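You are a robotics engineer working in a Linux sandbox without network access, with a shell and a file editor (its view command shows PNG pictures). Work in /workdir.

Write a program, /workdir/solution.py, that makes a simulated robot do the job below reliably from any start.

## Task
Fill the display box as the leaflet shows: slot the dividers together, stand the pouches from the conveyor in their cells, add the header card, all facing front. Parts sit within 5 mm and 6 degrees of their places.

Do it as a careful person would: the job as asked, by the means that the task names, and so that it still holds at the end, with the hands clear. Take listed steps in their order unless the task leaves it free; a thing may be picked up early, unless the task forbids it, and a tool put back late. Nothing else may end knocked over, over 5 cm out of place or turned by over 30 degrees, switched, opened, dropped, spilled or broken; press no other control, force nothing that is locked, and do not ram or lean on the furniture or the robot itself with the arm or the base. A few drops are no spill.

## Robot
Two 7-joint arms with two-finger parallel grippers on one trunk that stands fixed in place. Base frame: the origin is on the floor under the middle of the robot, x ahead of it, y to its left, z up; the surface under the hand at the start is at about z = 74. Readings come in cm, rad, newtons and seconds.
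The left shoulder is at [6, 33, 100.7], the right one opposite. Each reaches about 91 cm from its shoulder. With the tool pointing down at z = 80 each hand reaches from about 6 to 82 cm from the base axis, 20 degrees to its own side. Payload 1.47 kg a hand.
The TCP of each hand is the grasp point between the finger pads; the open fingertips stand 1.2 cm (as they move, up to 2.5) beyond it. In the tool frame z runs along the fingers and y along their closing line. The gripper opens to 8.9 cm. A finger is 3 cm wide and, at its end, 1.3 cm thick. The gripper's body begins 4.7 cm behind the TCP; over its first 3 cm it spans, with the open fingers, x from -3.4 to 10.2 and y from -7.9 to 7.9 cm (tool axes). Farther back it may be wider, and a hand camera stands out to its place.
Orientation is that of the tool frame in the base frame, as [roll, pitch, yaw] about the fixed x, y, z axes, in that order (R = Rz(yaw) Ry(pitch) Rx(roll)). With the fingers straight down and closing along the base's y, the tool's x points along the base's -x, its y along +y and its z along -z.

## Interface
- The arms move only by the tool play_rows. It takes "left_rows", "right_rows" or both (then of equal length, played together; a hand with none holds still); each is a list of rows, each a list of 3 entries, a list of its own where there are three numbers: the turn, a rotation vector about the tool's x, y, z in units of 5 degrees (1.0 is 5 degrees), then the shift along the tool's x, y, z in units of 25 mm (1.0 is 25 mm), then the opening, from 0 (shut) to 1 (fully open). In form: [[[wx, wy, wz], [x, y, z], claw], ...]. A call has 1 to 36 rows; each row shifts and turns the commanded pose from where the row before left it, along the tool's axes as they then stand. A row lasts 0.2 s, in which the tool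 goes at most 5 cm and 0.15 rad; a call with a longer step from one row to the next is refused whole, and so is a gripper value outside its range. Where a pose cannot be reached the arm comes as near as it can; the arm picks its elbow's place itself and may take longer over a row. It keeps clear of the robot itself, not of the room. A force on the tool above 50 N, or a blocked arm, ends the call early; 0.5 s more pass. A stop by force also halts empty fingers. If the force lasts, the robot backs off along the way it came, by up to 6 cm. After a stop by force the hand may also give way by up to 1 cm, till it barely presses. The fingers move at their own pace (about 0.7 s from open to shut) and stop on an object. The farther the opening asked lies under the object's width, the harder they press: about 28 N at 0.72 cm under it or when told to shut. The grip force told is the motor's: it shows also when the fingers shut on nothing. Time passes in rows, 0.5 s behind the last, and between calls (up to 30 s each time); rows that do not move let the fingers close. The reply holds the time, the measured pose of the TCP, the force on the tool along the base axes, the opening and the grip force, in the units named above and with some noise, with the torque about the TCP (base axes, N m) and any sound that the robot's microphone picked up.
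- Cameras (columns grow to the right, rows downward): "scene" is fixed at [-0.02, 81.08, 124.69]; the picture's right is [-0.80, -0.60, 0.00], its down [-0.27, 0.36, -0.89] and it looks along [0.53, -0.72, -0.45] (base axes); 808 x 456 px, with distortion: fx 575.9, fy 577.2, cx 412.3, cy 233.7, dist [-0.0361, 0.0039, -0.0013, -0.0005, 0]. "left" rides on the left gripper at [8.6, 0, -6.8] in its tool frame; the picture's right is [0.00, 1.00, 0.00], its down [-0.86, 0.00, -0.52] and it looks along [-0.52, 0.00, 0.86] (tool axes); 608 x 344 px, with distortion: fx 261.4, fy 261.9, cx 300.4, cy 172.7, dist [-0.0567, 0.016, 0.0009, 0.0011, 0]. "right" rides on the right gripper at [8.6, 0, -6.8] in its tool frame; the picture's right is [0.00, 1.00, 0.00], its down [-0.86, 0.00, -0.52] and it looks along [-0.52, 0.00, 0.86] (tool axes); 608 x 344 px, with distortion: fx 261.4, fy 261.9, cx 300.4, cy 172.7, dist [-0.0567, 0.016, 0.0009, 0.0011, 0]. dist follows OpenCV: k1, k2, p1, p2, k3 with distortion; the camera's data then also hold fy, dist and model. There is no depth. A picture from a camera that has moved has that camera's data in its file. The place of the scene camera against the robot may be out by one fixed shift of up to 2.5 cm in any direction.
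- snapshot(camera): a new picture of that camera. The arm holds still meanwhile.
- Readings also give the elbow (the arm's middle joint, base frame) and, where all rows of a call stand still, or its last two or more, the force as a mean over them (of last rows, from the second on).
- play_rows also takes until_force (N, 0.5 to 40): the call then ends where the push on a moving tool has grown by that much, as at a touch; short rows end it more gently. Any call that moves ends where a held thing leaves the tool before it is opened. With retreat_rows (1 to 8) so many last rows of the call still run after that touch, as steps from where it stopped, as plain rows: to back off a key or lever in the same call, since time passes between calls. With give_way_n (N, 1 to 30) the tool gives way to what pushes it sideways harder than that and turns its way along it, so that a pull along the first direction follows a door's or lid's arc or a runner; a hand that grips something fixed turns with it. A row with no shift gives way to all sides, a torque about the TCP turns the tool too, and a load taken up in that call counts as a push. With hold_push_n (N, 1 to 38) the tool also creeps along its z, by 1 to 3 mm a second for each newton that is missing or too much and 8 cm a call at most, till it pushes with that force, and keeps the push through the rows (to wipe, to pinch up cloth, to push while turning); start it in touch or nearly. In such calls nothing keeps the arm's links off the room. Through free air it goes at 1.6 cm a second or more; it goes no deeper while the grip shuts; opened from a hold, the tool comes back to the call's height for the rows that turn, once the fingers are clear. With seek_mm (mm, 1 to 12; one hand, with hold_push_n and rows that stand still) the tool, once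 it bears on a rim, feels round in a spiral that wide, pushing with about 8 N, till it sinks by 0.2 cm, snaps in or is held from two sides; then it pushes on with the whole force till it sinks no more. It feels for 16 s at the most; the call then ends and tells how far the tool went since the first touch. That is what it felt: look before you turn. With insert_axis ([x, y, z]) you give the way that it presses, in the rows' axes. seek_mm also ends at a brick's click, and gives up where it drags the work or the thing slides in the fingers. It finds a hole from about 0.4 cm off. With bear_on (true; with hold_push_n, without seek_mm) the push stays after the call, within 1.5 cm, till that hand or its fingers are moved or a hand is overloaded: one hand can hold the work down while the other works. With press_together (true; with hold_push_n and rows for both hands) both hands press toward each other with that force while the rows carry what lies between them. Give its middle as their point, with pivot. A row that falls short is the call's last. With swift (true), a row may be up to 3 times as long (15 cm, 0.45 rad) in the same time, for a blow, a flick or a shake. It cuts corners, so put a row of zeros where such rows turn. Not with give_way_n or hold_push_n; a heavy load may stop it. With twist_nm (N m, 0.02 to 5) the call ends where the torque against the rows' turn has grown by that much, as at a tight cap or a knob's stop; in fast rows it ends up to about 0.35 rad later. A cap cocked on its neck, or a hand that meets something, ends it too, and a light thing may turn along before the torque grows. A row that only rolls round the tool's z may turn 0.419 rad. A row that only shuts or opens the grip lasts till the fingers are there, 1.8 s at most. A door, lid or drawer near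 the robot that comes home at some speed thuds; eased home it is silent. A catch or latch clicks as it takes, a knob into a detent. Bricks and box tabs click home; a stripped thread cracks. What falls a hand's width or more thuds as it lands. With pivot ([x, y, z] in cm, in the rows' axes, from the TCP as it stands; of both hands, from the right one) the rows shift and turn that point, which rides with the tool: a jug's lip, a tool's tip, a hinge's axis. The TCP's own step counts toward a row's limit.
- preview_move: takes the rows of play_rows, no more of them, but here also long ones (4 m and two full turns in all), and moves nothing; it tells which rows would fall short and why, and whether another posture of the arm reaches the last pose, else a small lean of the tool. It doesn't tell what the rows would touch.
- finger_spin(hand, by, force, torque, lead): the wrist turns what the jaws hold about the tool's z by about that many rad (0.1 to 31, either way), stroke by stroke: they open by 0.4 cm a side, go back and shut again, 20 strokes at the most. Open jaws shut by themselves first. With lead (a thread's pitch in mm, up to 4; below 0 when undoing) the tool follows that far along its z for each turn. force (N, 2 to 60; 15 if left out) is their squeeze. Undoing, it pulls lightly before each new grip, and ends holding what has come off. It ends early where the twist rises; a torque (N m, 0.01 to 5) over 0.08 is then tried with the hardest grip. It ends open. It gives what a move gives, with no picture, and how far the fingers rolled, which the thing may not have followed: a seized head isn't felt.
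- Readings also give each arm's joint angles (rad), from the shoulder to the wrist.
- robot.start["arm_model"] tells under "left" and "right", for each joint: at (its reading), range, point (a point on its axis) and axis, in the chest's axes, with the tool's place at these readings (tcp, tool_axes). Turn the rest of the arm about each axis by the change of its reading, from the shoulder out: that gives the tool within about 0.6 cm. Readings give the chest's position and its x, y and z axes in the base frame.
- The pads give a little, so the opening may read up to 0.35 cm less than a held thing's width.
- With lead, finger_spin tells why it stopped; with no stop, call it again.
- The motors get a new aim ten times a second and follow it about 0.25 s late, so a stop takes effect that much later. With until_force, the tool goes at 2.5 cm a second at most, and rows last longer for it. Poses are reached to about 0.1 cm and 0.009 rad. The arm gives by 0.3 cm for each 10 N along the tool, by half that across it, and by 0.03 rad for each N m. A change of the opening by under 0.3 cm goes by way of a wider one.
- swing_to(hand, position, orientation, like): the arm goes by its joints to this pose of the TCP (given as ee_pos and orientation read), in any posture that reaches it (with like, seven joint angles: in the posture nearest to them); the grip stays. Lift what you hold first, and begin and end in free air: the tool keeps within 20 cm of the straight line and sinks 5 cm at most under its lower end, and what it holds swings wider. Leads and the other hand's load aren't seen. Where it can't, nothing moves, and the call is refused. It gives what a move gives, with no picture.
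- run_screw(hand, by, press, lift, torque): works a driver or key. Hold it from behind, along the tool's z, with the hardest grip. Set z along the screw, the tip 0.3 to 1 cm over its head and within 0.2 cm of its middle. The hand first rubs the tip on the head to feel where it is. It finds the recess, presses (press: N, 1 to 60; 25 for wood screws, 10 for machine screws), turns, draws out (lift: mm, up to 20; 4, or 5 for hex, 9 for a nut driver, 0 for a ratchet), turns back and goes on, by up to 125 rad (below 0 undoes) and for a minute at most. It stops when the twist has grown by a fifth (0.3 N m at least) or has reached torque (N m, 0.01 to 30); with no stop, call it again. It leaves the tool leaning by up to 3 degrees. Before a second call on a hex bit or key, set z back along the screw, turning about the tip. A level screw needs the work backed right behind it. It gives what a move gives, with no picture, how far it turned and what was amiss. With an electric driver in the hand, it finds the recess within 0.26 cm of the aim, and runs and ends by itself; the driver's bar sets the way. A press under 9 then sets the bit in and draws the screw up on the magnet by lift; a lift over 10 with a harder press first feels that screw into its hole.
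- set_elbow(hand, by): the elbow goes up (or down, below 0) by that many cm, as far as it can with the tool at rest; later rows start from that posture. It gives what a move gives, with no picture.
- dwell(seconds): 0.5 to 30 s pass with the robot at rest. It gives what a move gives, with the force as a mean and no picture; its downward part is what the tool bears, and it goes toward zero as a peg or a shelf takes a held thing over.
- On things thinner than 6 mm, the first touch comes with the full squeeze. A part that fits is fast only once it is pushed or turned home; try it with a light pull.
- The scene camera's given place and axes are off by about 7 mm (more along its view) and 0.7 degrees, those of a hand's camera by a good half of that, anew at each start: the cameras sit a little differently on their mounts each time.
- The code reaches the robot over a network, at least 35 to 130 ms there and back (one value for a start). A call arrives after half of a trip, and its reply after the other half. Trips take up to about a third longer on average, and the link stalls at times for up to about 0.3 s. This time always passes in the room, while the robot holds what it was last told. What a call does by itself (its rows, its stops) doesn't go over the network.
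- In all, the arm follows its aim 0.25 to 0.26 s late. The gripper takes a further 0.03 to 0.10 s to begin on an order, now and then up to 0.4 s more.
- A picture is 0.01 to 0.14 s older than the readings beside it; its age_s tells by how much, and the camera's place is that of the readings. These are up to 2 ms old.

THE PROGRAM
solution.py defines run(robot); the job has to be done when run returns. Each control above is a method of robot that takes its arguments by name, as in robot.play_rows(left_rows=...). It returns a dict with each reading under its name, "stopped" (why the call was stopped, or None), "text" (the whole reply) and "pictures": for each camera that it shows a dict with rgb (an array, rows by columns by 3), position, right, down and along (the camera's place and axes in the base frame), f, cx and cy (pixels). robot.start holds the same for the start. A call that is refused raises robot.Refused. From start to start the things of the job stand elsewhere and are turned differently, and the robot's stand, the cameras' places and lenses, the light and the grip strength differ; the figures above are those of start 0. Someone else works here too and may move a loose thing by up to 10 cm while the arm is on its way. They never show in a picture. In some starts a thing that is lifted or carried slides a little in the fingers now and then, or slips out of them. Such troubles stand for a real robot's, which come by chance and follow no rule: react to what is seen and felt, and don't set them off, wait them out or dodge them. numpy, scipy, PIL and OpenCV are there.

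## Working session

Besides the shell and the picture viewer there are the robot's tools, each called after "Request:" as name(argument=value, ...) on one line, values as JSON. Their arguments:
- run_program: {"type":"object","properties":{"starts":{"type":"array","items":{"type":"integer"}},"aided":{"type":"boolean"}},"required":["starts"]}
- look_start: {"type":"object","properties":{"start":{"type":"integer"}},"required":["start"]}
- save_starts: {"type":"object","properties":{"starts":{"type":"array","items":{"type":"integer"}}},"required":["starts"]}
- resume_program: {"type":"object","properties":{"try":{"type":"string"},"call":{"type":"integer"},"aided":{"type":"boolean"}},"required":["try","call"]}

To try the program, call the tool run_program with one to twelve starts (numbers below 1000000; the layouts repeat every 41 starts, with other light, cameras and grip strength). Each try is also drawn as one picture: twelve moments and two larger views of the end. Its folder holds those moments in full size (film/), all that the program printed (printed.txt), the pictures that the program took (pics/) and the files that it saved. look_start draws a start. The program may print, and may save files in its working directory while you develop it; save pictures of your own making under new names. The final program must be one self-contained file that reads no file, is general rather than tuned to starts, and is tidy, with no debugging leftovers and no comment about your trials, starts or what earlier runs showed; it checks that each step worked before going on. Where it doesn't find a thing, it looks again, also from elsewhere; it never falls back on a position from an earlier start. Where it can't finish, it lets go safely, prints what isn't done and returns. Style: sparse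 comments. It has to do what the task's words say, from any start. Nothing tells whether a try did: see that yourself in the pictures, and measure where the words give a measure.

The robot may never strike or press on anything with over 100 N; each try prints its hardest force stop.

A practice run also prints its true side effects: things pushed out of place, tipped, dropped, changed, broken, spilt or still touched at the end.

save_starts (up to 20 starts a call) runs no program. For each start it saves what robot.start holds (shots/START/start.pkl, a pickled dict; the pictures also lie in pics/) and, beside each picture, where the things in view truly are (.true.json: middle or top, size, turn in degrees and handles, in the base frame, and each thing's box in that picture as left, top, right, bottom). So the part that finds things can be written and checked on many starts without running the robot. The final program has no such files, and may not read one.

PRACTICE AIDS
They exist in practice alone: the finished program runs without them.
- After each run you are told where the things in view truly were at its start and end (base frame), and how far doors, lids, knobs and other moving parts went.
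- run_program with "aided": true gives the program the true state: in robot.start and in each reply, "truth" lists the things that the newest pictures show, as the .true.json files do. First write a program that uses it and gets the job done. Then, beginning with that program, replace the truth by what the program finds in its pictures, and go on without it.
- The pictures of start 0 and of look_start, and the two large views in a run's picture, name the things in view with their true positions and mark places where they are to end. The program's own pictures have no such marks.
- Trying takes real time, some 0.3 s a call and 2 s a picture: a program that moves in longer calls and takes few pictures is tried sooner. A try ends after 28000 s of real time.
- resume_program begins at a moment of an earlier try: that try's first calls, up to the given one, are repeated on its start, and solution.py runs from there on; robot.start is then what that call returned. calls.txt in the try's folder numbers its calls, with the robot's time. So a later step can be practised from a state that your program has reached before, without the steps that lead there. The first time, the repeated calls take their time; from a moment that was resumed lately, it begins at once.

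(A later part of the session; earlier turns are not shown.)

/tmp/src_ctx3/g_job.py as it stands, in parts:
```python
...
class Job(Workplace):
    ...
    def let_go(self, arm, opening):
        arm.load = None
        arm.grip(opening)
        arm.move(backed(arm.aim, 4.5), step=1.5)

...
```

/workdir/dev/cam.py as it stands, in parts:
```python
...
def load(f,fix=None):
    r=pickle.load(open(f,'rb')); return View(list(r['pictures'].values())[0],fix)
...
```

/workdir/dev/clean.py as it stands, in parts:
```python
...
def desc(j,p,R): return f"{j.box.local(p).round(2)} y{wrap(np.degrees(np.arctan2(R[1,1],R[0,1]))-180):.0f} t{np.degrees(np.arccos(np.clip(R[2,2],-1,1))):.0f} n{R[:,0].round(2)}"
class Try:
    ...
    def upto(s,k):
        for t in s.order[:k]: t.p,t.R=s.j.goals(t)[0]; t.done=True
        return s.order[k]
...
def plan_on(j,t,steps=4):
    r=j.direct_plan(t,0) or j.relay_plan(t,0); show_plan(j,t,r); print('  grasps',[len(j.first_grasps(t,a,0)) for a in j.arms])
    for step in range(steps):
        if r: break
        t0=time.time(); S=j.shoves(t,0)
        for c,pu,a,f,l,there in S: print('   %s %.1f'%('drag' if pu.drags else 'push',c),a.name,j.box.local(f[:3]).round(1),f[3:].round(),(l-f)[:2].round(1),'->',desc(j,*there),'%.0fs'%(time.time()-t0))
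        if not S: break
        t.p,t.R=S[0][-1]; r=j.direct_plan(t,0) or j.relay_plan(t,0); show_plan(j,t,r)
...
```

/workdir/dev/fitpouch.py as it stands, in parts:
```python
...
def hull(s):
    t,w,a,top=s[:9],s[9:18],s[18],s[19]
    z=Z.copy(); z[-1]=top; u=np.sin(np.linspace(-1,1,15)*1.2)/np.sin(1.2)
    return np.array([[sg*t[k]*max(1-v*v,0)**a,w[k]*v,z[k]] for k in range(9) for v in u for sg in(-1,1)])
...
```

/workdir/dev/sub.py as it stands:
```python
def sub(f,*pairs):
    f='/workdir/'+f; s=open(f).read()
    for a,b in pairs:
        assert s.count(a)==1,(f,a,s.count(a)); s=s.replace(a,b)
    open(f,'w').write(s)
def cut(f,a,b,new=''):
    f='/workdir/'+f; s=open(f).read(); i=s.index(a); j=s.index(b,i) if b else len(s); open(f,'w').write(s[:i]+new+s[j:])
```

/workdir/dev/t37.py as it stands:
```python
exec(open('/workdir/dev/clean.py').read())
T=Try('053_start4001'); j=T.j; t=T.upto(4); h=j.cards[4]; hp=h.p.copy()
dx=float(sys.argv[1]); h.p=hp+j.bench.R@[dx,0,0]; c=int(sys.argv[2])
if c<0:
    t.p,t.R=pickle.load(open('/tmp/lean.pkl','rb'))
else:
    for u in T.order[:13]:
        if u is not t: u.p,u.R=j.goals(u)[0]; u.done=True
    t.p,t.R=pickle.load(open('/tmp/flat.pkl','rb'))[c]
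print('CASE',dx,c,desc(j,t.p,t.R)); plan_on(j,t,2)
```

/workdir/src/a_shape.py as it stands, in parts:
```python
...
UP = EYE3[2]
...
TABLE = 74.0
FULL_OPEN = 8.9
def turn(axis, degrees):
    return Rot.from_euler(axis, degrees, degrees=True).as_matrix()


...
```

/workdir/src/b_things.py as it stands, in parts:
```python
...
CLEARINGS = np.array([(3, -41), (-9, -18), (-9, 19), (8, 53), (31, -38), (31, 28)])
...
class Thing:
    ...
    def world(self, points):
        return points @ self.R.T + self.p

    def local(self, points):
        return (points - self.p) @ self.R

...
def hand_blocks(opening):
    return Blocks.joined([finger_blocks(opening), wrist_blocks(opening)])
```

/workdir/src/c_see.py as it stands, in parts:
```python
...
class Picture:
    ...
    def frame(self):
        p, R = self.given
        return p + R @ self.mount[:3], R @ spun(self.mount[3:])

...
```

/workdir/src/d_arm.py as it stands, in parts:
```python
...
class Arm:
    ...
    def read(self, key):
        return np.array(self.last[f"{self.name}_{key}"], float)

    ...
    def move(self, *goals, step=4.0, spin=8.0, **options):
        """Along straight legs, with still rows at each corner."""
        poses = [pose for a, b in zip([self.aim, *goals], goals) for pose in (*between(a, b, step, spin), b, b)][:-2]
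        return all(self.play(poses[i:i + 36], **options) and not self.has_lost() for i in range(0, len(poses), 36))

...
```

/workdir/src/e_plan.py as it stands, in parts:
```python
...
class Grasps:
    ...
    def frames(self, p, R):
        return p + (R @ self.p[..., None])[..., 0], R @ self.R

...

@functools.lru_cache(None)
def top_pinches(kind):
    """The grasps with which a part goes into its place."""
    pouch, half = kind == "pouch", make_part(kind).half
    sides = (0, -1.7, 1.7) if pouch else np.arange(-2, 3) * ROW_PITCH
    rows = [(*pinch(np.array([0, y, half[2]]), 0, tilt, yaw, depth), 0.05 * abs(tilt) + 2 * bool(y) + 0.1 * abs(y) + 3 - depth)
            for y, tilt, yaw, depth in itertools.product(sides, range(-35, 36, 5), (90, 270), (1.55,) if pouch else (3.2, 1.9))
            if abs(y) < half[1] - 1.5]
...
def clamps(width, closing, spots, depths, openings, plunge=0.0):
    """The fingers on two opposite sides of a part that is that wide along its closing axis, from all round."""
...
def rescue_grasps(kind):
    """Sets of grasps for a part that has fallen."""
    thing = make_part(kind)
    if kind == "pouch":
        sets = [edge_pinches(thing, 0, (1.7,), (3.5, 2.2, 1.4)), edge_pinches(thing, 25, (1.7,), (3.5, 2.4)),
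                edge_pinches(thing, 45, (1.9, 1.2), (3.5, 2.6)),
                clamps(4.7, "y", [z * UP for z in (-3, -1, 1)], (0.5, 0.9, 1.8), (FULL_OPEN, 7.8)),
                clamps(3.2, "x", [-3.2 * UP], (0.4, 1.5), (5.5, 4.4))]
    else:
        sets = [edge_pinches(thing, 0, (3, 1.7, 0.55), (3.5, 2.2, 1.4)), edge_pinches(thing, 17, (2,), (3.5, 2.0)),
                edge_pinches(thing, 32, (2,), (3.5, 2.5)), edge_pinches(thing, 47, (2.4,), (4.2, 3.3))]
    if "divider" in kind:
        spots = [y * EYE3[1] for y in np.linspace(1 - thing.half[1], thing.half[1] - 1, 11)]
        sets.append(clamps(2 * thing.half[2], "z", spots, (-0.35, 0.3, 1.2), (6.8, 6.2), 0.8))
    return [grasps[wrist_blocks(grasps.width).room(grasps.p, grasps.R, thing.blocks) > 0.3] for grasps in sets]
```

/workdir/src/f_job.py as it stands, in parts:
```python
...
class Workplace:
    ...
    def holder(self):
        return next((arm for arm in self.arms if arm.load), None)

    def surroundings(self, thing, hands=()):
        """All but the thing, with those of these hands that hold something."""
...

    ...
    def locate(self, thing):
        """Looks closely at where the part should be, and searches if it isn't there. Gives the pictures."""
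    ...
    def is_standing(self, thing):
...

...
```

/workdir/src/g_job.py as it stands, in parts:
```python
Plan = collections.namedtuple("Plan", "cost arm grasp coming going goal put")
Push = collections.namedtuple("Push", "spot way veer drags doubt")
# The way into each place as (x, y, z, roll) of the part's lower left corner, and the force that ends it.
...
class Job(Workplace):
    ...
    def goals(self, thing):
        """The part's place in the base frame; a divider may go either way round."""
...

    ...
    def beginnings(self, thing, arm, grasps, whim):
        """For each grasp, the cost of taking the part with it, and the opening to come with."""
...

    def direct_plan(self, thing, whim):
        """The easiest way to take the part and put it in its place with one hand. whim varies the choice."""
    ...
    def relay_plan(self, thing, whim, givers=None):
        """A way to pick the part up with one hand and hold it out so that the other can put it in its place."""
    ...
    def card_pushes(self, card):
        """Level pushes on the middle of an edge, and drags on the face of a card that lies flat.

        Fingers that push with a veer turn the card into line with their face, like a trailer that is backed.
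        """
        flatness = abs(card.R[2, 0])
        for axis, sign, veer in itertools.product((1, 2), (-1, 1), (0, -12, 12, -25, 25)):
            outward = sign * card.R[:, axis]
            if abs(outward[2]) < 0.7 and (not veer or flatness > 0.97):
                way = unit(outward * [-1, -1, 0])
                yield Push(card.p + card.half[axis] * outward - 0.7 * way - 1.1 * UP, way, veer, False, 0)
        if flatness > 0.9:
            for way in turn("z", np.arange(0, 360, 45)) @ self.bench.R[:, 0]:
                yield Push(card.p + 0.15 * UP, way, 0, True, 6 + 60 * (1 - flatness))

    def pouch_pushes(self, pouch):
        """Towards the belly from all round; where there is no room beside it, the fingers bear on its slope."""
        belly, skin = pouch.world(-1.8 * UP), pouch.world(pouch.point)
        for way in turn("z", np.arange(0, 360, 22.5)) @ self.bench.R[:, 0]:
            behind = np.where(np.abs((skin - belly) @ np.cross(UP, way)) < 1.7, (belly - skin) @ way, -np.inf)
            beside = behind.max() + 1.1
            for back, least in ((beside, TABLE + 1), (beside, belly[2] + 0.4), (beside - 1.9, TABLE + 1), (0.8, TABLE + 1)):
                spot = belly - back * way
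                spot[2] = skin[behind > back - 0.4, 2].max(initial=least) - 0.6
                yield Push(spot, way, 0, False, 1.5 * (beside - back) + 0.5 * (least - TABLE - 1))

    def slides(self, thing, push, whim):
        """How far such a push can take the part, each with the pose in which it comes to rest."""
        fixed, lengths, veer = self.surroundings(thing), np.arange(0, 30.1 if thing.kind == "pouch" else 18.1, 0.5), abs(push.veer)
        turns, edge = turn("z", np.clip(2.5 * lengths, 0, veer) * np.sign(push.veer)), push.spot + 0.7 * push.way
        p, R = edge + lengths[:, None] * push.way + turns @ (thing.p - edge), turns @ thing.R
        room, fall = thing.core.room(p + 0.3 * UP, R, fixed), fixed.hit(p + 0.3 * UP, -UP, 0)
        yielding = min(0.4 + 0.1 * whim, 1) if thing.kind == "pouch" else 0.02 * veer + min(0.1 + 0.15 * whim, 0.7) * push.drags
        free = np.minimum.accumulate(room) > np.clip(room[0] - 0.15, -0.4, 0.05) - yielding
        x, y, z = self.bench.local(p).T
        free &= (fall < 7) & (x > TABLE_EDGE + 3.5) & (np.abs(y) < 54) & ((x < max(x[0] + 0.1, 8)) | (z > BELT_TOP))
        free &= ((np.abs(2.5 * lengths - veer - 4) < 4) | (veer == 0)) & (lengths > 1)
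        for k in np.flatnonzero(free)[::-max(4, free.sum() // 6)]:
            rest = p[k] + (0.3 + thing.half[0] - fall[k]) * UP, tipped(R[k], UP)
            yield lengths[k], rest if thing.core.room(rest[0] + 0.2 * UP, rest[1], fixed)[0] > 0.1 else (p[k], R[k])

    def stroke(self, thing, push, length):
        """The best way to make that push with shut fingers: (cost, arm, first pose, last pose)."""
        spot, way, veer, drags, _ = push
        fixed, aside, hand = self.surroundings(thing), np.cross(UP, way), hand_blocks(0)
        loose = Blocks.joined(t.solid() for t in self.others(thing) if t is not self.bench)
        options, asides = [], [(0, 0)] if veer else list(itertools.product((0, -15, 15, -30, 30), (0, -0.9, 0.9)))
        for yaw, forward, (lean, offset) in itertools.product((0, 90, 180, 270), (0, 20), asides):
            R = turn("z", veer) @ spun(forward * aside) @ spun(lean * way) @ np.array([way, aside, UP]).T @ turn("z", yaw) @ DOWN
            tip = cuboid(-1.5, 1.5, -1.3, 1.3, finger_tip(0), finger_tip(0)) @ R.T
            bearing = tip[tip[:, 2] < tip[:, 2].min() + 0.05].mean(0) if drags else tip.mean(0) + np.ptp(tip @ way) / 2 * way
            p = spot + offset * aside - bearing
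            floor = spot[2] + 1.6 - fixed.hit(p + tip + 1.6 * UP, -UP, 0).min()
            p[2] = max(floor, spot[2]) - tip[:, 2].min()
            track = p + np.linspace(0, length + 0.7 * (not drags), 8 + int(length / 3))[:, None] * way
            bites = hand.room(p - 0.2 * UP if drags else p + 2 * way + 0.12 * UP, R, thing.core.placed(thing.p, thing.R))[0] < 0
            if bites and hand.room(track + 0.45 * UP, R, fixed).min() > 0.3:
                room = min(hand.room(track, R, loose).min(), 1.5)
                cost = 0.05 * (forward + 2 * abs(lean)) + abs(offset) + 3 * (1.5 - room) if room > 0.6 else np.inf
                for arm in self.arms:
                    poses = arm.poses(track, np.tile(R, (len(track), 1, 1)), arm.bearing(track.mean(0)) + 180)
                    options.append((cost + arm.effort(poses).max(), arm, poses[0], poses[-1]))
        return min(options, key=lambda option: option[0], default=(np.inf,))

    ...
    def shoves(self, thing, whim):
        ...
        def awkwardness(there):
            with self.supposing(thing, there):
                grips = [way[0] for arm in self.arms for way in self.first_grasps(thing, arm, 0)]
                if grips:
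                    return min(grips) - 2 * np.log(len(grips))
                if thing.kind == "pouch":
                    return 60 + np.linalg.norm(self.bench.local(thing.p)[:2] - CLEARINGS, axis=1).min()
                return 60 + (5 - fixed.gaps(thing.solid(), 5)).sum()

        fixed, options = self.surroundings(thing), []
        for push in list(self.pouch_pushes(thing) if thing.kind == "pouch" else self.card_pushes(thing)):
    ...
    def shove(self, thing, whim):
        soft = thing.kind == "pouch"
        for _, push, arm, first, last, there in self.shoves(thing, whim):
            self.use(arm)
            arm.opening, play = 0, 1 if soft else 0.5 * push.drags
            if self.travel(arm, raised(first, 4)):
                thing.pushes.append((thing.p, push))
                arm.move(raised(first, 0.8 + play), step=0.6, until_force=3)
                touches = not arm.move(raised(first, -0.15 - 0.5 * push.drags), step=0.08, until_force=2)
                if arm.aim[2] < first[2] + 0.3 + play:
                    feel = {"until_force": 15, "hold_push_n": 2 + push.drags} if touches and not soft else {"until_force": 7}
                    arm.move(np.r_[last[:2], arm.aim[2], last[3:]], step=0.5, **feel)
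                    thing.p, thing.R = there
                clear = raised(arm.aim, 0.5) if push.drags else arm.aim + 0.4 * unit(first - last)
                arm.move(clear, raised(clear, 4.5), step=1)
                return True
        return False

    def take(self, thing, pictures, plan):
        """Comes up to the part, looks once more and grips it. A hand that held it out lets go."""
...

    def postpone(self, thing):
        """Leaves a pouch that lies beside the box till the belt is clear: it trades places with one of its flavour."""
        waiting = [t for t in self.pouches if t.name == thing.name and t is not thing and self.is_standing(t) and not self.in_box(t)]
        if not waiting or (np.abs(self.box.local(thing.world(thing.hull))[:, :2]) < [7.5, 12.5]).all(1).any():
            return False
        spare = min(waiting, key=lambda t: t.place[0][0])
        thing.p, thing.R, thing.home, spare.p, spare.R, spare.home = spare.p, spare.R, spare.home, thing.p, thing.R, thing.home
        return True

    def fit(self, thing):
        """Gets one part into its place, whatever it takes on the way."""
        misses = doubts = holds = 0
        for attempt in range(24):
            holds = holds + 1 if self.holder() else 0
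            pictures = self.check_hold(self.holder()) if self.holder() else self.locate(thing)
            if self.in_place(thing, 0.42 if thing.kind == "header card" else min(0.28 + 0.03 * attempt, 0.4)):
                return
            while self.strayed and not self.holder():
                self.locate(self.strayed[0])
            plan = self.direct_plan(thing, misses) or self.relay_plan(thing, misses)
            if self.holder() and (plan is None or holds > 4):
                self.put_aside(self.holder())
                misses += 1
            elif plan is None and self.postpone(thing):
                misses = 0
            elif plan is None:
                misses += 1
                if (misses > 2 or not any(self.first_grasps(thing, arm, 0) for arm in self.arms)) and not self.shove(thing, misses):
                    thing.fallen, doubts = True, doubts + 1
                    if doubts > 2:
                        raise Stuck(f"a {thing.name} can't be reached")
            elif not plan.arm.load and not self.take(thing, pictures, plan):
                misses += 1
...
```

```bash
cd /workdir; sed -n 108,134p src/b_things.py; cp -r src old/src_053; python3 - <<'P'
exec(open('/workdir/dev/sub.py').read())
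sub('src/g_job.py',
('''Push = collections.namedtuple("Push", "spot way veer drags doubt")''','''Push = collections.namedtuple("Push", "spot way doubt veer spin drags", defaults=(0, 0, False))'''),
('''way, veer, False, 0)''','''way, 0, veer=veer)'''),
('''yield Push(card.p + 0.15 * UP, way, 0, True, 6 + 60 * (1 - flatness))''','''yield Push(card.p + 0.15 * UP, way, 6 + 60 * (1 - flatness), drags=True)'''),
('''        """Towards the belly from all round; where there is no room beside it, the fingers bear on its slope."""
        belly, skin = pouch.world(-1.8 * UP), pouch.world(pouch.point)
        for way in turn("z", np.arange(0, 360, 22.5)) @ self.bench.R[:, 0]:
            behind = np.where(np.abs((skin - belly) @ np.cross(UP, way)) < 1.7, (belly - skin) @ way, -np.inf)
            beside = behind.max() + 1.1
            for back, least in ((beside, TABLE + 1), (beside, belly[2] + 0.4), (beside - 1.9, TABLE + 1), (0.8, TABLE + 1)):
                spot = belly - back * way
                spot[2] = skin[behind > back - 0.4, 2].max(initial=least) - 0.6
                yield Push(spot, way, 0, False, 1.5 * (beside - back) + 0.5 * (least - TABLE - 1))
''','''        """From all round: towards the belly, or towards one end to turn it. With no room beside it, the fingers bear on its slope."""
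        (belly, *ends), skin = pouch.world(np.outer([-1.8, 3, -5], UP)), pouch.world(pouch.point)
        for way, aim in itertools.product(turn("z", np.arange(0, 360, 22.5)) @ self.bench.R[:, 0], (belly, *ends)):
            lever = np.cross(aim - belly, way)[2]
            behind = np.where(np.abs((skin - aim) @ np.cross(UP, way)) < 1.7, (aim - skin) @ way, -np.inf)
            beside = behind.max() + 1.1
            if abs(lever) > 2.5:
                yield Push(np.r_[(aim - beside * way)[:2], max(TABLE + 0.2, aim[2] - 0.8)], way, 2, spin=8 * np.sign(lever))
            elif aim is belly:
                for back, least in ((beside, TABLE + 1), (beside, belly[2] + 0.4), (beside - 1.9, TABLE + 1), (0.8, TABLE + 1)):
                    spot = belly - back * way
                    spot[2] = skin[behind > back - 0.4, 2].max(initial=least) - 0.6
                    yield Push(spot, way, 1.5 * (beside - back) + 0.5 * (least - TABLE - 1))
'''),
('''        turns, edge = turn("z", np.clip(2.5 * lengths, 0, veer) * np.sign(push.veer)), push.spot + 0.7 * push.way
''','''        turns = turn("z", np.clip(2.5 * lengths, 0, veer) * np.sign(push.veer) + push.spin * lengths)
        edge = push.spot + 0.7 * push.way
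'''),
('''& (lengths > 1)
        for k in np.flatnonzero(free)[::-max(4, free.sum() // 6)]:''','''& (lengths > 1) & (abs(push.spin) * lengths < 50)
        for k in np.flatnonzero(free)[::-max(2 if push.spin else 4, free.sum() // 6)]:'''),
('''        spot, way, veer, drags, _ = push
''','''        spot, way, _, veer, _, drags = push
'''),
('''itertools.product((0, 90, 180, 270), (0, 20), asides)''','''itertools.product((0, 90, 180, 270), slants, asides)'''),
('''        for yaw, forward, (lean''','''        slants = (0, 20, -20) if thing.kind == "pouch" else (0, 20)
        for yaw, forward, (lean'''),
('''cost = 0.05 * (forward + 2 * abs(lean))''','''cost = 0.05 * (abs(forward) + 2 * abs(lean))'''),
('''                if thing.kind == "pouch":
                    return 60 + np.linalg.norm(self.bench.local(thing.p)[:2] - CLEARINGS, axis=1).min()
''','''                if thing.kind == "pouch":
                    p, R = belly_clamps().frames(*there)
                    room = hand_blocks(6.4).room(p, R, fixed)[R[:, 2, 2] < -0.8].max(initial=-3)
                    return 60 - 6 * room + np.linalg.norm(self.bench.local(thing.p)[:2] - CLEARINGS, axis=1).min()
'''),
('''    def postpone(self, thing):''','''    def make_room(self, pouch):
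        """Slides the header card along its rack, away from a pouch that has fallen between it and the box."""
        header = self.cards[4]
        x, y, _ = self.bench.local(pouch.p)
        if self.holder() or not (0 < x < 15 and 10 < y < 27 < self.bench.local(header.p)[1] < 33) or not self.is_standing(header):
            return False
        pictures = self.locate(header)
        plan = self.is_standing(header) and self.direct_plan(header, 0)
        if plan and self.take(header, pictures, plan):
            arm, shift = plan.arm, (35.5 - self.bench.local(header.p)[1]) * self.bench.R[:, 1]
            start, arm.release = arm.frame()[0], plan.coming
            arm.move(arm.aim + np.r_[shift + 0.1 * UP, 0, 0, 0], step=0.5, until_force=10)
            header.p = header.p + (arm.frame()[0] - start) * [1, 1, 0]
            self.let_go(arm)
        return True

    def postpone(self, thing):'''),
('''            plan = self.direct_plan(thing, misses) or self.relay_plan(thing, misses)
            if self.holder() and''','''            plan = self.direct_plan(thing, misses)
            if plan is None and thing.kind == "pouch" and not cleared and self.make_room(thing):
                cleared = True
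                continue
            plan = plan or self.relay_plan(thing, misses)
            if self.holder() and'''),
('''        misses = doubts = holds = 0
        for attempt in range(24):''','''        misses, doubts, holds, cleared = 0, 0, 0, False
        for attempt in range(24):'''))
sub('src/e_plan.py',
('''@functools.lru_cache(None)
def rescue_grasps(kind):''','''@functools.lru_cache(None)
def belly_clamps():
    return clamps(4.7, "y", [z * UP for z in (-4.2, -3)], (0.5, 0.9, 1.8), (FULL_OPEN, 7.8, 6.4))


@functools.lru_cache(None)
def rescue_grasps(kind):'''),
('''                clamps(4.7, "y", [z * UP for z in (-3, -1, 1)], (0.5, 0.9, 1.8), (FULL_OPEN, 7.8)),
''','''                belly_clamps(), clamps(4.7, "y", [-UP, UP], (0.5, 0.9, 1.8), (FULL_OPEN, 7.8)),
'''))
P
cat dev/lib.py | head -20; sed -i 's/h.p=hp+j.bench.R@\[dx,0,0\]/h.p=hp+j.bench.R@[0,dx,0]/; s/plan_on(j,t,2)/plan_on(j,t,3)/' dev/t37.py; sed -i "s/'drag' if pu.drags else 'push'/'drag' if pu.drags else 'turn' if pu.spin else 'push'/" dev/clean.py; rm /tmp/o_*; for a in "5 -1" "5 0" "5 1"; do (OMP_NUM_THREADS=1 python3 dev/t37.py $a > "/tmp/o_$a.txt" 2>&1 &) ; done; sleep 20; while pgrep -f t37.py >/dev/null; do sleep 2; done; cat /tmp/o_*.txt
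```

```text
def pouch_skin(side, across, z):
    """A point of the front (side -1) or back (1); across runs from -1 to 1."""
    bulge = np.interp(z, [-5.5, -3.5, -1.5, 0.5, 2.5, 4.25], [1.73, 1.65, 1.5, 1.12, 0.45, 0.03])
    return np.array([side * bulge * (1 - across ** 2) ** 0.72, across * min(3.28 + 0.054 * z, 3.5), z])


def make_pouch(flavour):
    body = np.array([pouch_skin(s, a, z) for s in (-1, 1) for a in np.sin(np.linspace(-1, 1, 13) * np.pi / 2)
                     for z in (-5.5, -3.5, -1.5, 0.5, 2.5, 4.25)])
    marks = []
    for side, a, z in itertools.product((-1, 1), np.linspace(-6 / 7, 6 / 7, 7), np.linspace(-4.95, 4.95, 10)):
        p = pouch_skin(side, a, z)
        n = side * np.cross(pouch_skin(side, a + 0.14, z) - pouch_skin(side, a - 0.14, z),
                            pouch_skin(side, a, z + 0.55) - pouch_skin(side, a, z - 0.55))
        if side < 0:
            blank = np.hypot(p[1] / 1.7, (z + 0.5) / 1.45) < 1
            chance = 0.65 if abs(p[1]) < 2.3 and (1.2 < z < 3.6 or -4.2 < z < -2.2) else 0.92
        else:
            blank, chance = abs(p[1]) < 2.45 and -4 < z < 3.4, 0.92
        marks.append([*p, *unit(n), np.linalg.norm(n), COLOURS.index(flavour), 0.04 if blank or z > 4.25 else chance])
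    marks += [[*pouch_skin(s, a, -5.5) * [0.5, 1, 1], 0, 0, -1, 2.3, COLOURS.index(flavour), 0.6]
              for s in (-1, 1) for a in (-0.55, 0, 0.55)]
    blocks = Blocks.spanning((-1.7, 1.7, -2, 2, -5.5, 0), (-1.1, 1.1, -3.3, 3.3, -5.5, 2.5), (-0.45, 0.45, -3.5, 3.5, 2.5, 5.5))
    hull = np.vstack([body, cuboid(0, 0, -3.5, 3.5, 5.5, 5.5)])
    core = Blocks.spanning((-1.45, 1.45, -1.1, 1.1, -5.5, -1.5), (-0.7, 0.7, -2.4, 2.4, -5.5, 1), (-0.1, 0.1, -3.1, 3.1, -5.5, 5.5))
    return Thing("pouch", blocks, (flavour,), [(flavour, body, None)], np.array(marks), hull, core=core)

import os
os.environ['OMP_NUM_THREADS']='1'; os.environ['OPENBLAS_NUM_THREADS']='1'
import pickle,glob,json,time,sys
exec(''.join(open(f).read()+'\n\n' for f in sorted(glob.glob('/workdir/src/[a-z]_*.py'))))
np.set_printoptions(precision=2,suppress=True,linewidth=170)
def tool_of(shot):
    A=np.array([shot['right'],shot['down'],shot['along']]).T
    C=np.array([[0,1,0],[-.857,0,-.515],[-.515,0,.857]]).T
    R=A@C.T; return np.array(shot['position'])-R@[8.6,0,-6.8],R
def pic_of(shot,mount,opening=8.9):
    p=Picture(shot,mount,finger_blocks(opening).placed(*tool_of(shot))); p.rgb=shot['rgb']; return p
def load_pic(f,mount,opening=8.9): return pic_of(list(pickle.load(open(f,'rb'))['pictures'].values())[0],mount,opening)
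def truth_at(s):
    th={}
    for c in ['scene','left','right']:
        for t in json.load(open(f'/workdir/shots/{s}/pics/000_{c}.true.json'))['things']: th[(t['name'],tuple(t['centre']))]=t
    return list(th.values())
def yaw_of(R): return np.degrees(np.arctan2(R[1,0],R[0,0]))
def draw(pic,things,others=(),scale=2):
    im=cv2.resize(np.clip(pic.image[:,:,::-1],0,255).astype(np.uint8),None,fx=scale,fy=scale,interpolation=cv2.INTER_CUBIC)
CASE 5.0 -1 [ 7.87 17.38  5.5 ] y-54 t0 n[ 0.81  0.58 -0.  ]
  plan ('insert', 1.6, 'left', 0.3, array([126.,   0.,  -0.]), array([-0.  , -0.  ,  6.45]))
  grasps [30, 28]
CASE 5.0 0 [ 9.57 19.01  1.58] y10 t92 n[ 0.01 -0.03  1.  ]
  plan None
  grasps [0, 0]
CASE 5.0 1 [11.46 20.29  1.23] y40 t101 n[ 0.13 -0.15  0.98]
  plan None
  grasps [0, 0]
   push 91.0 left [11.  26.3  5.7] [180. -15.  -0.] [-0.  -2.2] -> [11.46 18.79  1.23] y40 t101 n[ 0.13 -0.15  0.98] 11s
   push 91.3 left [11.  26.3  5.7] [180. -15.  -0.] [-0.  -4.2] -> [11.46 16.79  1.23] y40 t101 n[ 0.13 -0.15  0.98] 11s
   push 91.8 left [11.  26.3  5.7] [180. -15.  -0.] [-0.  -6.2] -> [11.46 14.79  1.23] y40 t101 n[ 0.13 -0.15  0.98] 11s
  plan None
   push 91.2 left [11.  24.8  5.7] [180. -15.  -0.] [-0.  -2.7] -> [11.46 16.79  1.23] y40 t101 n[ 0.13 -0.15  0.98] 13s
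   push 91.7 left [11.  24.8  5.7] [180. -15.  -0.] [-0.  -4.7] -> [11.46 14.79  1.23] y40 t101 n[ 0.13 -0.15  0.98] 13s
   push 92.4 left [11.  24.8  5.7] [180. -15.  -0.] [-0.  -6.7] -> [11.46 12.79  1.23] y40 t101 n[ 0.13 -0.15  0.98] 13s
  plan None
   push 91.5 left [11.  22.8  5.7] [180. -15.  -0.] [-0.  -2.7] -> [11.46 14.79  1.23] y40 t101 n[ 0.13 -0.15  0.98] 17s
   push 92.2 left [11.  22.8  5.7] [180. -15.  -0.] [-0.  -4.7] -> [11.46 12.79  1.23] y40 t101 n[ 0.13 -0.15  0.98] 17s
   push 98.9 left [10.3 15.8  4.9] [202.  -0.   0.] [-0.8  2. ] -> [10.89 18.17  1.23] y40 t101 n[ 0.13 -0.15  0.98] 17s
  plan None
```

```bash
cd /workdir; cat > dev/t38.py <<'E'
exec(open('/workdir/dev/clean.py').read())
T=Try('053_start4001'); j=T.j; t=T.upto(4); h=j.cards[4]; h.p=h.p+j.bench.R@[0,5,0]
for u in T.order[:13]:
    if u is not t: u.p,u.R=j.goals(u)[0]; u.done=True
for c in (0,1):
  t.p,t.R=pickle.load(open('/tmp/flat.pkl','rb'))[c]; fixed=j.surroundings(t); print('CASE',desc(j,t.p,t.R),t.core.room(t.p+.3*UP,t.R,fixed))
  for pu in j.pouch_pushes(t):
    S=list(j.slides(t,pu,0)); S2=list(j.slides(t,pu,6)); st=[j.stroke(t,pu,l)[0] for l in (1.5,3,5)]
    if pu.spin or np.isfinite(st[0]): print(j.box.local(pu.spot).round(1),pu.way[:2].round(1),pu.spin,'%.1f'%pu.doubt,[float(s[0]) for s in S],[float(s[0]) for s in S2],np.round(st,1))
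E
python3 dev/t38.py
```

```text
CASE [ 9.57 19.01  1.58] y10 t92 n[ 0.01 -0.03  1.  ] [-0.19]
[ 5.9 16.1  0.7] [ 1. -0.] 8.0 2.0 [] [] [inf inf inf]
[ 5.  23.9  0.9] [ 1. -0.] -8.0 2.0 [] [] [inf inf inf]
[ 7.  19.8  2. ] [0.9 0.4] 0 2.8 [] [] [4.8 inf inf]
[ 6.  14.4  0.7] [0.9 0.4] 8.0 2.0 [] [] [inf inf inf]
[ 4.8 22.3  0.9] [0.9 0.4] -8.0 2.0 [] [] [inf inf inf]
[ 8.7 20.2  2.5] [0.7 0.7] 0 7.0 [] [] [2.5 inf inf]
[ 6.8 12.8  0.7] [0.7 0.7] 8.0 2.0 [] [1.5] [inf inf inf]
[ 5.  20.2  0.9] [0.7 0.7] -8.0 2.0 [] [] [inf inf inf]
[ 8.9 20.   2.5] [0.4 0.9] 0 11.4 [] [] [3.1 3.1 inf]
[ 8.4 12.   0.7] [0.4 0.9] 8.0 2.0 [] [] [inf inf inf]
[ 9.2 20.   2.3] [0. 1.] 0 10.9 [] [30.0, 25.5, 21.0, 16.5, 12.0, 7.5, 3.0] [3.1 3.3 3.3]
[ 9.6 20.   2.3] [-0.4  0.9] 0 11.3 [] [2.0] [ 4. inf inf]
[13.2 12.9  0.7] [-0.7  0.7] -8.0 2.0 [] [] [inf inf inf]
[14.4 14.3  0.7] [-0.9  0.4] -8.0 2.0 [] [6.0, 5.0, 4.0, 3.0, 2.0] [inf inf inf]
[13.5 21.9  0.9] [-0.9  0.4] 8.0 2.0 [3.0, 2.0] [6.0, 5.0, 4.0, 3.0, 2.0] [inf inf inf]
[14.5 16.1  0.7] [-1.  0.] -8.0 2.0 [] [6.0, 5.0, 4.0, 3.0, 2.0] [inf inf inf]
[12.6 23.9  0.9] [-1.  0.] 8.0 2.0 [5.0, 4.0, 3.0, 2.0] [6.0, 5.0, 4.0, 3.0, 2.0] [inf inf inf]
[14.  17.7  0.7] [-0.9 -0.4] -8.0 2.0 [2.0] [6.0, 5.0, 4.0, 3.0, 2.0] [inf inf inf]
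[12.  25.3  0.9] [-0.9 -0.4] 8.0 2.0 [6.0, 5.0, 4.0, 3.0, 2.0] [6.0, 5.0, 4.0, 3.0, 2.0] [inf inf inf]
[13.9 19.9  0.7] [-0.7 -0.7] -8.0 2.0 [4.0, 3.0, 2.0] [6.0, 5.0, 4.0, 3.0, 2.0] [inf inf inf]
[10.9 26.2  0.9] [-0.7 -0.7] 8.0 2.0 [] [] [inf inf inf]
[ 9.6 21.5  2.8] [-0.4 -0.9] 0 6.5 [] [1.5] [3.8 3.8 3.8]
[13.3 23.7  0.7] [-0.4 -0.9] -8.0 2.0 [3.0, 2.0] [4.0, 3.0, 2.0] [inf inf inf]
[ 4.9 21.3  0.7] [ 0.7 -0.7] 8.0 2.0 [] [] [inf inf inf]
[ 5.1 18.1  0.7] [ 0.9 -0.4] 8.0 2.0 [] [] [inf inf inf]
[ 5.7 25.2  0.9] [ 0.9 -0.4] -8.0 2.0 [2.0] [4.0, 3.0, 2.0] [inf inf inf]
CASE [11.46 20.29  1.23] y40 t101 n[ 0.13 -0.15  0.98] [-0.01]
[ 7.3 18.   0.2] [ 1. -0.] 8.0 2.0 [] [] [inf inf inf]
[ 8.1 20.7  2.6] [0.9 0.4] 0 2.8 [] [] [7.3 inf inf]
[ 9.2 16.3  0.2] [0.9 0.4] 8.0 2.0 [] [] [inf inf inf]
[ 5.  22.7  1.4] [0.9 0.4] -8.0 2.0 [] [] [inf inf inf]
[ 8.8 20.2  2.3] [0.7 0.7] 0 2.8 [] [] [2.2 inf inf]
[10.4 15.   0.2] [0.7 0.7] 8.0 2.0 [2.0] [2.0] [inf inf inf]
[ 5.6 21.3  1.4] [0.7 0.7] -8.0 2.0 [] [] [inf inf inf]
[ 9.1 18.6  1.2] [0.4 0.9] 0 2.8 [] [] [4.5 inf inf]
[10.  20.9  2.6] [0.4 0.9] 0 6.6 [] [] [4.7 6.  inf]
[11.6 13.7  0.2] [0.4 0.9] 8.0 2.0 [] [2.0] [inf inf inf]
[ 6.4 19.4  1.4] [0.4 0.9] -8.0 2.0 [] [] [inf inf inf]
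[10.3 20.8  2.3] [0. 1.] 0 9.7 [1.5] [14.0, 12.0, 10.0, 8.0, 6.0, 4.0, 2.0] [ 6. inf inf]
[13.4 13.5  0.2] [0. 1.] 8.0 2.0 [] [2.0] [inf inf inf]
[18.  18.   0.2] [-1.  0.] -8.0 2.0 [] [6.0, 5.0, 4.0, 3.0, 2.0] [inf inf inf]
[17.6 19.8  0.2] [-0.9 -0.4] -8.0 2.0 [] [6.0, 5.0, 4.0, 3.0, 2.0] [inf inf inf]
[12.3 25.7  1.4] [-0.9 -0.4] 8.0 2.0 [6.0, 5.0, 4.0, 3.0, 2.0] [6.0, 5.0, 4.0, 3.0, 2.0] [inf inf inf]
[16.3 20.9  0.2] [-0.7 -0.7] -8.0 2.0 [1.5] [6.0, 5.0, 4.0, 3.0, 2.0] [inf inf inf]
[10.9 26.6  1.4] [-0.7 -0.7] 8.0 2.0 [6.0, 5.0] [6.0, 5.0] [inf inf inf]
[15.2 22.4  0.2] [-0.4 -0.9] -8.0 2.0 [2.0] [6.0, 5.0, 4.0, 3.0, 2.0] [inf inf inf]
[ 9.6 27.2  1.4] [-0.4 -0.9] 8.0 2.0 [] [] [inf inf inf]
[10.3 25.   2.9] [-0. -1.] 0 2.8 [7.5, 5.5, 3.5, 1.5] [8.5, 6.5, 4.5, 2.5] [1.9 1.9 1.9]
[13.4 25.3  0.2] [-0. -1.] -8.0 2.0 [2.0] [6.0, 5.0, 4.0, 3.0, 2.0] [inf inf inf]
```

```bash
cd /workdir; sed -i 's/slants = (0, 20, -20) if thing.kind == "pouch"/slants = (0, 20, 40) if thing.kind == "pouch"/' src/g_job.py; cat > dev/t38.py <<'E'
exec(open('/workdir/dev/clean.py').read())
T=Try('053_start4001'); j=T.j; t=T.upto(4); h=j.cards[4]; h.p=h.p+j.bench.R@[0,5,0]
for u in T.order[:13]:
    if u is not t: u.p,u.R=j.goals(u)[0]; u.done=True
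for c in (0,1):
  t.p,t.R=pickle.load(open('/tmp/flat.pkl','rb'))[c]; fixed=j.surroundings(t); print('CASE',desc(j,t.p,t.R),t.core.room(t.p+.3*UP,t.R,fixed))
  for pu in j.pouch_pushes(t):
    if pu.way[0]>-.3 or pu.spin: continue
    S=list(j.slides(t,pu,0)); S2=list(j.slides(t,pu,6)); st=[j.stroke(t,pu,l) for l in (1.5,3,5)]
    print(j.box.local(pu.spot).round(1),pu.way[:2].round(1),pu.spin,'%.1f'%pu.doubt,[float(s[0]) for s in S][:1],[float(s[0]) for s in S2][:1],np.round([s[0] for s in st],1), st[0][2][3:].round() if len(st[0])>1 else '')
E
python3 dev/t38.py
```

```text
CASE [ 9.57 19.01  1.58] y10 t92 n[ 0.01 -0.03  1.  ] [-0.19]
[12.4 13.1  0.4] [-0.4  0.9] 0 0.0 [] [2.0] [inf inf inf] 
[12.4 13.1  1.4] [-0.4  0.9] 0 0.5 [] [2.0] [inf inf inf] 
[11.7 14.8  0.9] [-0.4  0.9] 0 2.9 [] [2.0] [inf inf inf] 
[ 9.6 20.   2.3] [-0.4  0.9] 0 11.3 [] [2.0] [inf inf inf] 
[15.2 14.9  0.4] [-0.7  0.7] 0 0.0 [] [1.5] [inf inf inf] 
[15.2 14.9  1.4] [-0.7  0.7] 0 0.5 [] [1.5] [inf inf inf] 
[13.8 16.2  0.9] [-0.7  0.7] 0 2.9 [] [1.5] [inf inf inf] 
[ 9.8 20.2  2.4] [-0.7  0.7] 0 11.3 [] [1.5] [inf inf inf] 
[14.2 18.7  0.4] [-0.9  0.4] 0 0.0 [] [] [inf inf inf] 
[14.2 18.7  1.4] [-0.9  0.4] 0 0.5 [] [] [inf inf inf] 
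[12.5 19.4  1.4] [-0.9  0.4] 0 2.8 [] [] [inf inf inf] 
[10.  20.5  2.4] [-0.9  0.4] 0 6.9 [] [] [inf inf inf] 
[13.3 20.8  0.4] [-1.  0.] 0 0.0 [] [3.0] [inf inf inf] 
[13.3 20.8  1.4] [-1.  0.] 0 0.5 [] [3.0] [inf inf inf] 
[11.4 20.8  2.2] [-1.  0.] 0 2.8 [] [3.0] [inf inf inf] 
[10.  20.8  2.6] [-1.  0.] 0 4.9 [] [3.0] [inf inf inf] 
[13.  22.4  0.4] [-0.9 -0.4] 0 0.0 [2.5] [4.0] [inf inf inf] 
[13.  22.4  1.4] [-0.9 -0.4] 0 0.5 [2.5] [4.0] [inf inf inf] 
[11.3 21.6  2.3] [-0.9 -0.4] 0 2.8 [2.5] [4.0] [inf inf inf] 
[10.  21.1  2.6] [-0.9 -0.4] 0 5.0 [2.5] [4.0] [inf inf inf] 
[12.8 24.3  0.4] [-0.7 -0.7] 0 0.0 [] [2.0] [inf inf inf] 
[12.8 24.3  1.4] [-0.7 -0.7] 0 0.5 [] [2.0] [inf inf inf] 
[11.5 23.   2.4] [-0.7 -0.7] 0 2.8 [] [2.0] [inf inf inf] 
[ 9.8 21.3  2.8] [-0.7 -0.7] 0 6.3 [] [2.0] [inf inf inf] 
[11.2 25.6  0.4] [-0.4 -0.9] 0 0.0 [] [1.5] [inf inf inf] 
[11.2 25.6  1.4] [-0.4 -0.9] 0 0.5 [] [1.5] [inf inf inf] 
[10.5 23.8  2.7] [-0.4 -0.9] 0 2.8 [] [1.5] [inf inf inf] 
[ 9.6 21.5  2.8] [-0.4 -0.9] 0 6.5 [] [1.5] [3.8 3.8 3.8] [247.  -0.  15.]
CASE [11.46 20.29  1.23] y40 t101 n[ 0.13 -0.15  0.98] [-0.01]
[13.5 13.9  0.4] [-0.4  0.9] 0 0.0 [] [2.5] [inf inf inf] 
[13.5 13.9  1.4] [-0.4  0.9] 0 0.5 [] [2.5] [inf inf inf] 
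[12.8 15.7  0.4] [-0.4  0.9] 0 2.9 [] [2.5] [inf inf inf] 
[10.6 20.9  2.4] [-0.4  0.9] 0 11.3 [] [2.5] [inf inf inf] 
[15.9 16.1  0.4] [-0.7  0.7] 0 0.0 [] [1.5] [inf inf inf] 
[15.9 16.1  1.4] [-0.7  0.7] 0 0.5 [] [1.5] [inf inf inf] 
[14.5 17.4  0.4] [-0.7  0.7] 0 2.9 [] [1.5] [inf inf inf] 
[10.9 21.1  2.4] [-0.7  0.7] 0 10.6 [] [1.5] [inf inf inf] 
[18.  18.4  0.4] [-0.9  0.4] 0 0.0 [] [1.5] [inf inf inf] 
[18.  18.4  1.4] [-0.9  0.4] 0 0.5 [] [1.5] [inf inf inf] 
[16.3 19.2  0.4] [-0.9  0.4] 0 2.9 [] [1.5] [inf inf inf] 
[11.1 21.3  2.3] [-0.9  0.4] 0 11.3 [] [1.5] [inf inf inf] 
[16.6 21.6  0.4] [-1.  0.] 0 0.0 [] [2.0] [inf inf inf] 
[16.6 21.6  1.4] [-1.  0.] 0 0.5 [] [2.0] [inf inf inf] 
[14.7 21.6  0.6] [-1.  0.] 0 2.9 [] [2.0] [inf inf inf] 
[11.1 21.6  2.3] [-1.  0.] 0 8.2 [] [2.0] [inf inf inf] 
[14.5 23.4  0.4] [-0.9 -0.4] 0 0.0 [2.5] [9.5] [inf inf inf] 
[14.5 23.4  1.4] [-0.9 -0.4] 0 0.5 [2.5] [9.5] [inf inf inf] 
[12.8 22.6  1.8] [-0.9 -0.4] 0 2.8 [2.5] [9.5] [inf inf inf] 
[11.1 21.9  2.6] [-0.9 -0.4] 0 5.6 [2.5] [9.5] [inf inf inf] 
[13.1 24.4  0.4] [-0.7 -0.7] 0 0.0 [3.0] [5.5] [inf inf inf] 
[13.1 24.4  1.4] [-0.7 -0.7] 0 0.5 [3.0] [5.5] [inf inf inf] 
[11.7 23.   2.6] [-0.7 -0.7] 0 2.8 [3.0] [5.5] [inf inf inf] 
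[10.9 22.2  2.9] [-0.7 -0.7] 0 4.6 [3.0] [5.5] [inf inf inf] 
[12.2 26.1  0.4] [-0.4 -0.9] 0 0.0 [5.5] [6.0] [inf inf inf] 
[12.2 26.1  1.4] [-0.4 -0.9] 0 0.5 [5.5] [6.0] [inf inf inf] 
[11.5 24.4  2.2] [-0.4 -0.9] 0 2.8 [5.5] [6.0] [inf inf inf] 
[10.6 22.4  3. ] [-0.4 -0.9] 0 6.1 [5.5] [6.0] [inf inf inf] 
```

```bash
cd /workdir; python3 - <<'P'
exec(open('/workdir/dev/sub.py').read())
sub('src/g_job.py',
('''                    yield Push(spot, way, 1.5 * (beside - back) + 0.5 * (least - TABLE - 1))
''','''                    yield Push(spot, way, 1.5 * (beside - back) + 0.5 * (least - TABLE - 1))
                if abs(pouch.R[2, 0]) > 0.95:
                    yield Push(belly - 0.8 * way + 1.55 * UP, way, 7, drags=True)
'''),
('''        slants = (0, 20, 40) if thing.kind == "pouch" else (0, 20)
''',''),
('''itertools.product((0, 90, 180, 270), slants, asides)''','''itertools.product((0, 90, 180, 270), (0, 20), asides)'''),
('''abs(forward) + 2 *''','''forward + 2 *'''),
('''np.arange(0, 30.1 if thing.kind == "pouch" else 18.1, 0.5), abs(push.veer)''','''np.arange(0, farthest + 0.1, 0.5), abs(push.veer)'''),
('''        fixed, lengths, veer = self''','''        farthest = 18 if thing.kind != "pouch" else 6 if push.drags or push.spin else 30
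        fixed, lengths, veer = self'''),
(''' & (abs(push.spin) * lengths < 50)''',''),
('''        yielding = min(0.4 + 0.1 * whim, 1) if thing.kind == "pouch"''','''        yielding = min(0.4 + 0.1 * whim + 0.5 * push.drags, 1.2) if thing.kind == "pouch"'''),
('''if touches and not soft else''','''if touches and (push.drags or not soft) else'''))
P
rm /tmp/o_*; for a in "5 0" "5 1"; do (OMP_NUM_THREADS=1 python3 dev/t37.py $a > "/tmp/o_$a.txt" 2>&1 &) ; done; sleep 20; while pgrep -f t37.py >/dev/null; do sleep 2; done; cat /tmp/o_*.txt
```

```text
CASE 5.0 0 [ 9.57 19.01  1.58] y10 t92 n[ 0.01 -0.03  1.  ]
  plan None
  grasps [0, 0]
   drag 95.9 left [ 9.4 21.6  6. ] [270.  -0.  30.] [-0. -4.] -> [ 9.57 15.01  1.58] y10 t92 n[ 0.01 -0.03  1.  ] 6s
   drag 97.7 left [ 9.8 21.9  6.3] [259.  23.  28.] [-0.6 -1.4] -> [ 9.   17.63  1.58] y10 t92 n[ 0.01 -0.03  1.  ] 6s
   drag 98.7 left [ 9.4 21.6  6. ] [270.  -0.  30.] [-0. -2.] -> [ 9.57 17.01  1.58] y10 t92 n[ 0.01 -0.03  1.  ] 6s
  plan None
   drag 98.3 left [ 9.4 16.   6. ] [270.   0.  30.] [0. 2.] -> [ 9.57 17.01  1.58] y10 t92 n[ 0.01 -0.03  1.  ] 1s
   drag 99.0 left [ 9.4 16.   6. ] [270.   0.  30.] [0. 4.] -> [ 9.57 19.01  1.58] y10 t92 n[ 0.01 -0.03  1.  ] 1s
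   drag 103.8 left [ 9.4 16.   6. ] [270.   0.  30.] [0. 6.] -> [ 9.57 21.01  1.58] y10 t92 n[ 0.01 -0.03  1.  ] 1s
  plan None
   drag 95.5 left [ 9.4 19.6  6. ] [ 90.   0. -30.] [-0.  -2.5] -> [ 9.57 14.51  1.58] y10 t92 n[ 0.01 -0.03  1.  ] 4s
   drag 98.8 left [ 9.4 18.   6. ] [270.   0.  30.] [0. 2.] -> [ 9.57 19.01  1.58] y10 t92 n[ 0.01 -0.03  1.  ] 4s
   push 101.8 left [10.8 16.7  5.1] [180. -15.   0.] [0.  2.7] -> [ 9.57 19.01  1.58] y10 t92 n[ 0.01 -0.03  1.  ] 4s
  plan None
CASE 5.0 1 [11.46 20.29  1.23] y40 t101 n[ 0.13 -0.15  0.98]
  plan None
  grasps [0, 0]
   push 91.0 left [11.  26.3  5.7] [180. -15.  -0.] [-0.  -2.2] -> [11.46 18.79  1.23] y40 t101 n[ 0.13 -0.15  0.98] 10s
   push 91.3 left [11.  26.3  5.7] [180. -15.  -0.] [-0.  -4.2] -> [11.46 16.79  1.23] y40 t101 n[ 0.13 -0.15  0.98] 10s
   push 91.8 left [11.  26.3  5.7] [180. -15.  -0.] [-0.  -6.2] -> [11.46 14.79  1.23] y40 t101 n[ 0.13 -0.15  0.98] 10s
  plan None
   push 91.2 left [11.  24.8  5.7] [180. -15.  -0.] [-0.  -2.7] -> [11.46 16.79  1.23] y40 t101 n[ 0.13 -0.15  0.98] 11s
   push 91.7 left [11.  24.8  5.7] [180. -15.  -0.] [-0.  -4.7] -> [11.46 14.79  1.23] y40 t101 n[ 0.13 -0.15  0.98] 11s
   drag 92.3 left [10.3 21.3  5.9] [135. -15.  -0.] [-2.8 -2.8] -> [ 8.64 15.96  1.23] y40 t101 n[ 0.13 -0.15  0.98] 11s
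  plan None
   push 91.5 left [11.  22.8  5.7] [180. -15.  -0.] [-0.  -2.7] -> [11.46 14.79  1.23] y40 t101 n[ 0.13 -0.15  0.98] 12s
   push 92.2 left [11.  22.8  5.7] [180. -15.  -0.] [-0.  -4.7] -> [11.46 12.79  1.23] y40 t101 n[ 0.13 -0.15  0.98] 12s
   drag 92.7 left [10.5 19.8  5.9] [202.  -0.  15.] [-2.8 -1.1] -> [ 8.69 15.64  1.23] y40 t101 n[ 0.13 -0.15  0.98] 12s
  plan None
```

```bash
cd /workdir; cat > dev/t39.py <<'E'
exec(open('/workdir/dev/clean.py').read())
T=Try('053_start4001'); j=T.j; t=T.upto(4); h=j.cards[4]; hp=h.p.copy()
for u in T.order[:13]:
    if u is not t: u.p,u.R=j.goals(u)[0]; u.done=True
shift=eval(sys.argv[1]); h.p=hp+j.bench.R@shift; fixed=j.surroundings(t); print('HEADER',shift)
sets=rescue_grasps('pouch')[3:5]
xs=np.arange(4,11.1,1); ys=np.arange(16,24.1,2); yaws=(0,25,50,75,100,130,155,180,215,270,320)
print('      '+'  '.join('%-8d'%a for a in yaws))
for y in ys:
    row=''
    for a in yaws:
        R=turn('z',a-90)@turn('y',99)
        for x in xs:
            p=j.box.world(np.array([x,y,0]))+1.8*R[:,2]; p[2]=TABLE-(t.hull@R[2]).min(); t.p,t.R=p,R
            if t.core.room(p+.3*UP,R,fixed)[0]<-.7: row+='#'; continue
            n=sum(np.isfinite(j.beginnings(t,j.arms[0],g,0)[0]).sum() for g in sets); row+='.' if n==0 else 'g'
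        row+='  '
    print('y%2d   '%y+row)
E
rm /tmp/o_*; k=0; for a in "[0,0,0]" "[0,5,0]" "[-5.5,5,0]" "[0,60,0]"; do k=$((k+1)); (OMP_NUM_THREADS=1 python3 dev/t39.py $a > "/tmp/o_$k.txt" 2>&1 &) ; done; sleep 10; while pgrep -f t39.py >/dev/null; do sleep 2; done; cat /tmp/o_*.txt
```

```text
HEADER [0, 0, 0]
      0         25        50        75        100       130       155       180       215       270       320     
y16   #######.  ######..  #####...  #####...  ####....  ######..  #####...  #####...  #####..#  #####.##  ########  
y18   #######.  ######..  ######..  #####...  ######..  ######..  #####...  ######..  ######.#  #####.##  ########  
y20   #####...  ######..  ######..  ######..  ######..  ######..  ######..  ######..  ########  #####.##  ######.#  
y22   #####...  ######..  ######..  ######..  ######..  ######..  ######..  ######..  ########  #####.##  ######.#  
y24   ######..  ######..  #######.  ######..  #######.  ######..  ######..  ######..  ########  ########  ######.#  
HEADER [0, 5, 0]
      0         25        50        75        100       130       155       180       215       270       320     
y16   #######.  ######..  ####....  ##......  ........  ######..  #####...  ........  #####..#  ....gg##  ########  
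y18   #######.  #####...  ##......  ........  ........  ........  ###.....  ######..  ..###..#  ......##  ########  
y20   .##.....  .##.....  ..##....  ........  ........  ##......  ####....  ######..  ########  ......##  .##....#  
y22   #####...  ######..  #####...  ######..  ######..  #####...  #####...  ######..  ########  #####.##  ####...#  
y24   ######..  ######..  #######.  ######..  #######.  ######..  ######..  ######..  ########  ########  ######.#  
HEADER [-5.5, 5, 0]
      0         25        50        75        100       130       155       180       215       270       320     
y16   #######.  ######..  ####....  ##......  ........  ######..  #####...  ........  #####..#  ....gg##  ########  
y18   #######.  #####...  ##..g...  ........  ......g.  ........  ###g....  ######..  ..###..#  ....gg##  ########  
y20   ........  ........  ...g....  ....gggg  .....ggg  ##..g...  ####....  ######..  ########  ...ggg##  .......#  
y22   #####...  #####...  #####...  ####g#gg  ###g.g.g  ####....  #####...  ######..  ########  ###ggg##  ####...#  
y24   ######..  ######..  #######.  ######gg  #######g  ######..  ######..  ######..  ########  ########  ######.#  
HEADER [0, 60, 0]
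      0         25        50        75        100       130       155       180       215       270       320     
y16   #######.  ######..  ####....  ##......  ........  ######..  #####...  ggg.....  #####..#  ....gg##  ########  
y18   #######.  #####...  ##gggg..  ........  ......g.  .g......  ###g....  ######..  gg###..#  ....gg##  ########  
y20   ggg.....  ggggg...  .gggggg.  ....gggg  gg...ggg  ##ggg...  ####....  ######..  ########  ...ggg##  ggg....#  
y22   #####...  #####...  #####gg.  ####g#gg  ###g.g.g  ####....  #####...  ######..  ########  ###ggg##  ####...#  
y24   ######..  ######..  #######.  ######gg  #######g  ######..  ######..  ######..  ########  ########  ######.#  
```

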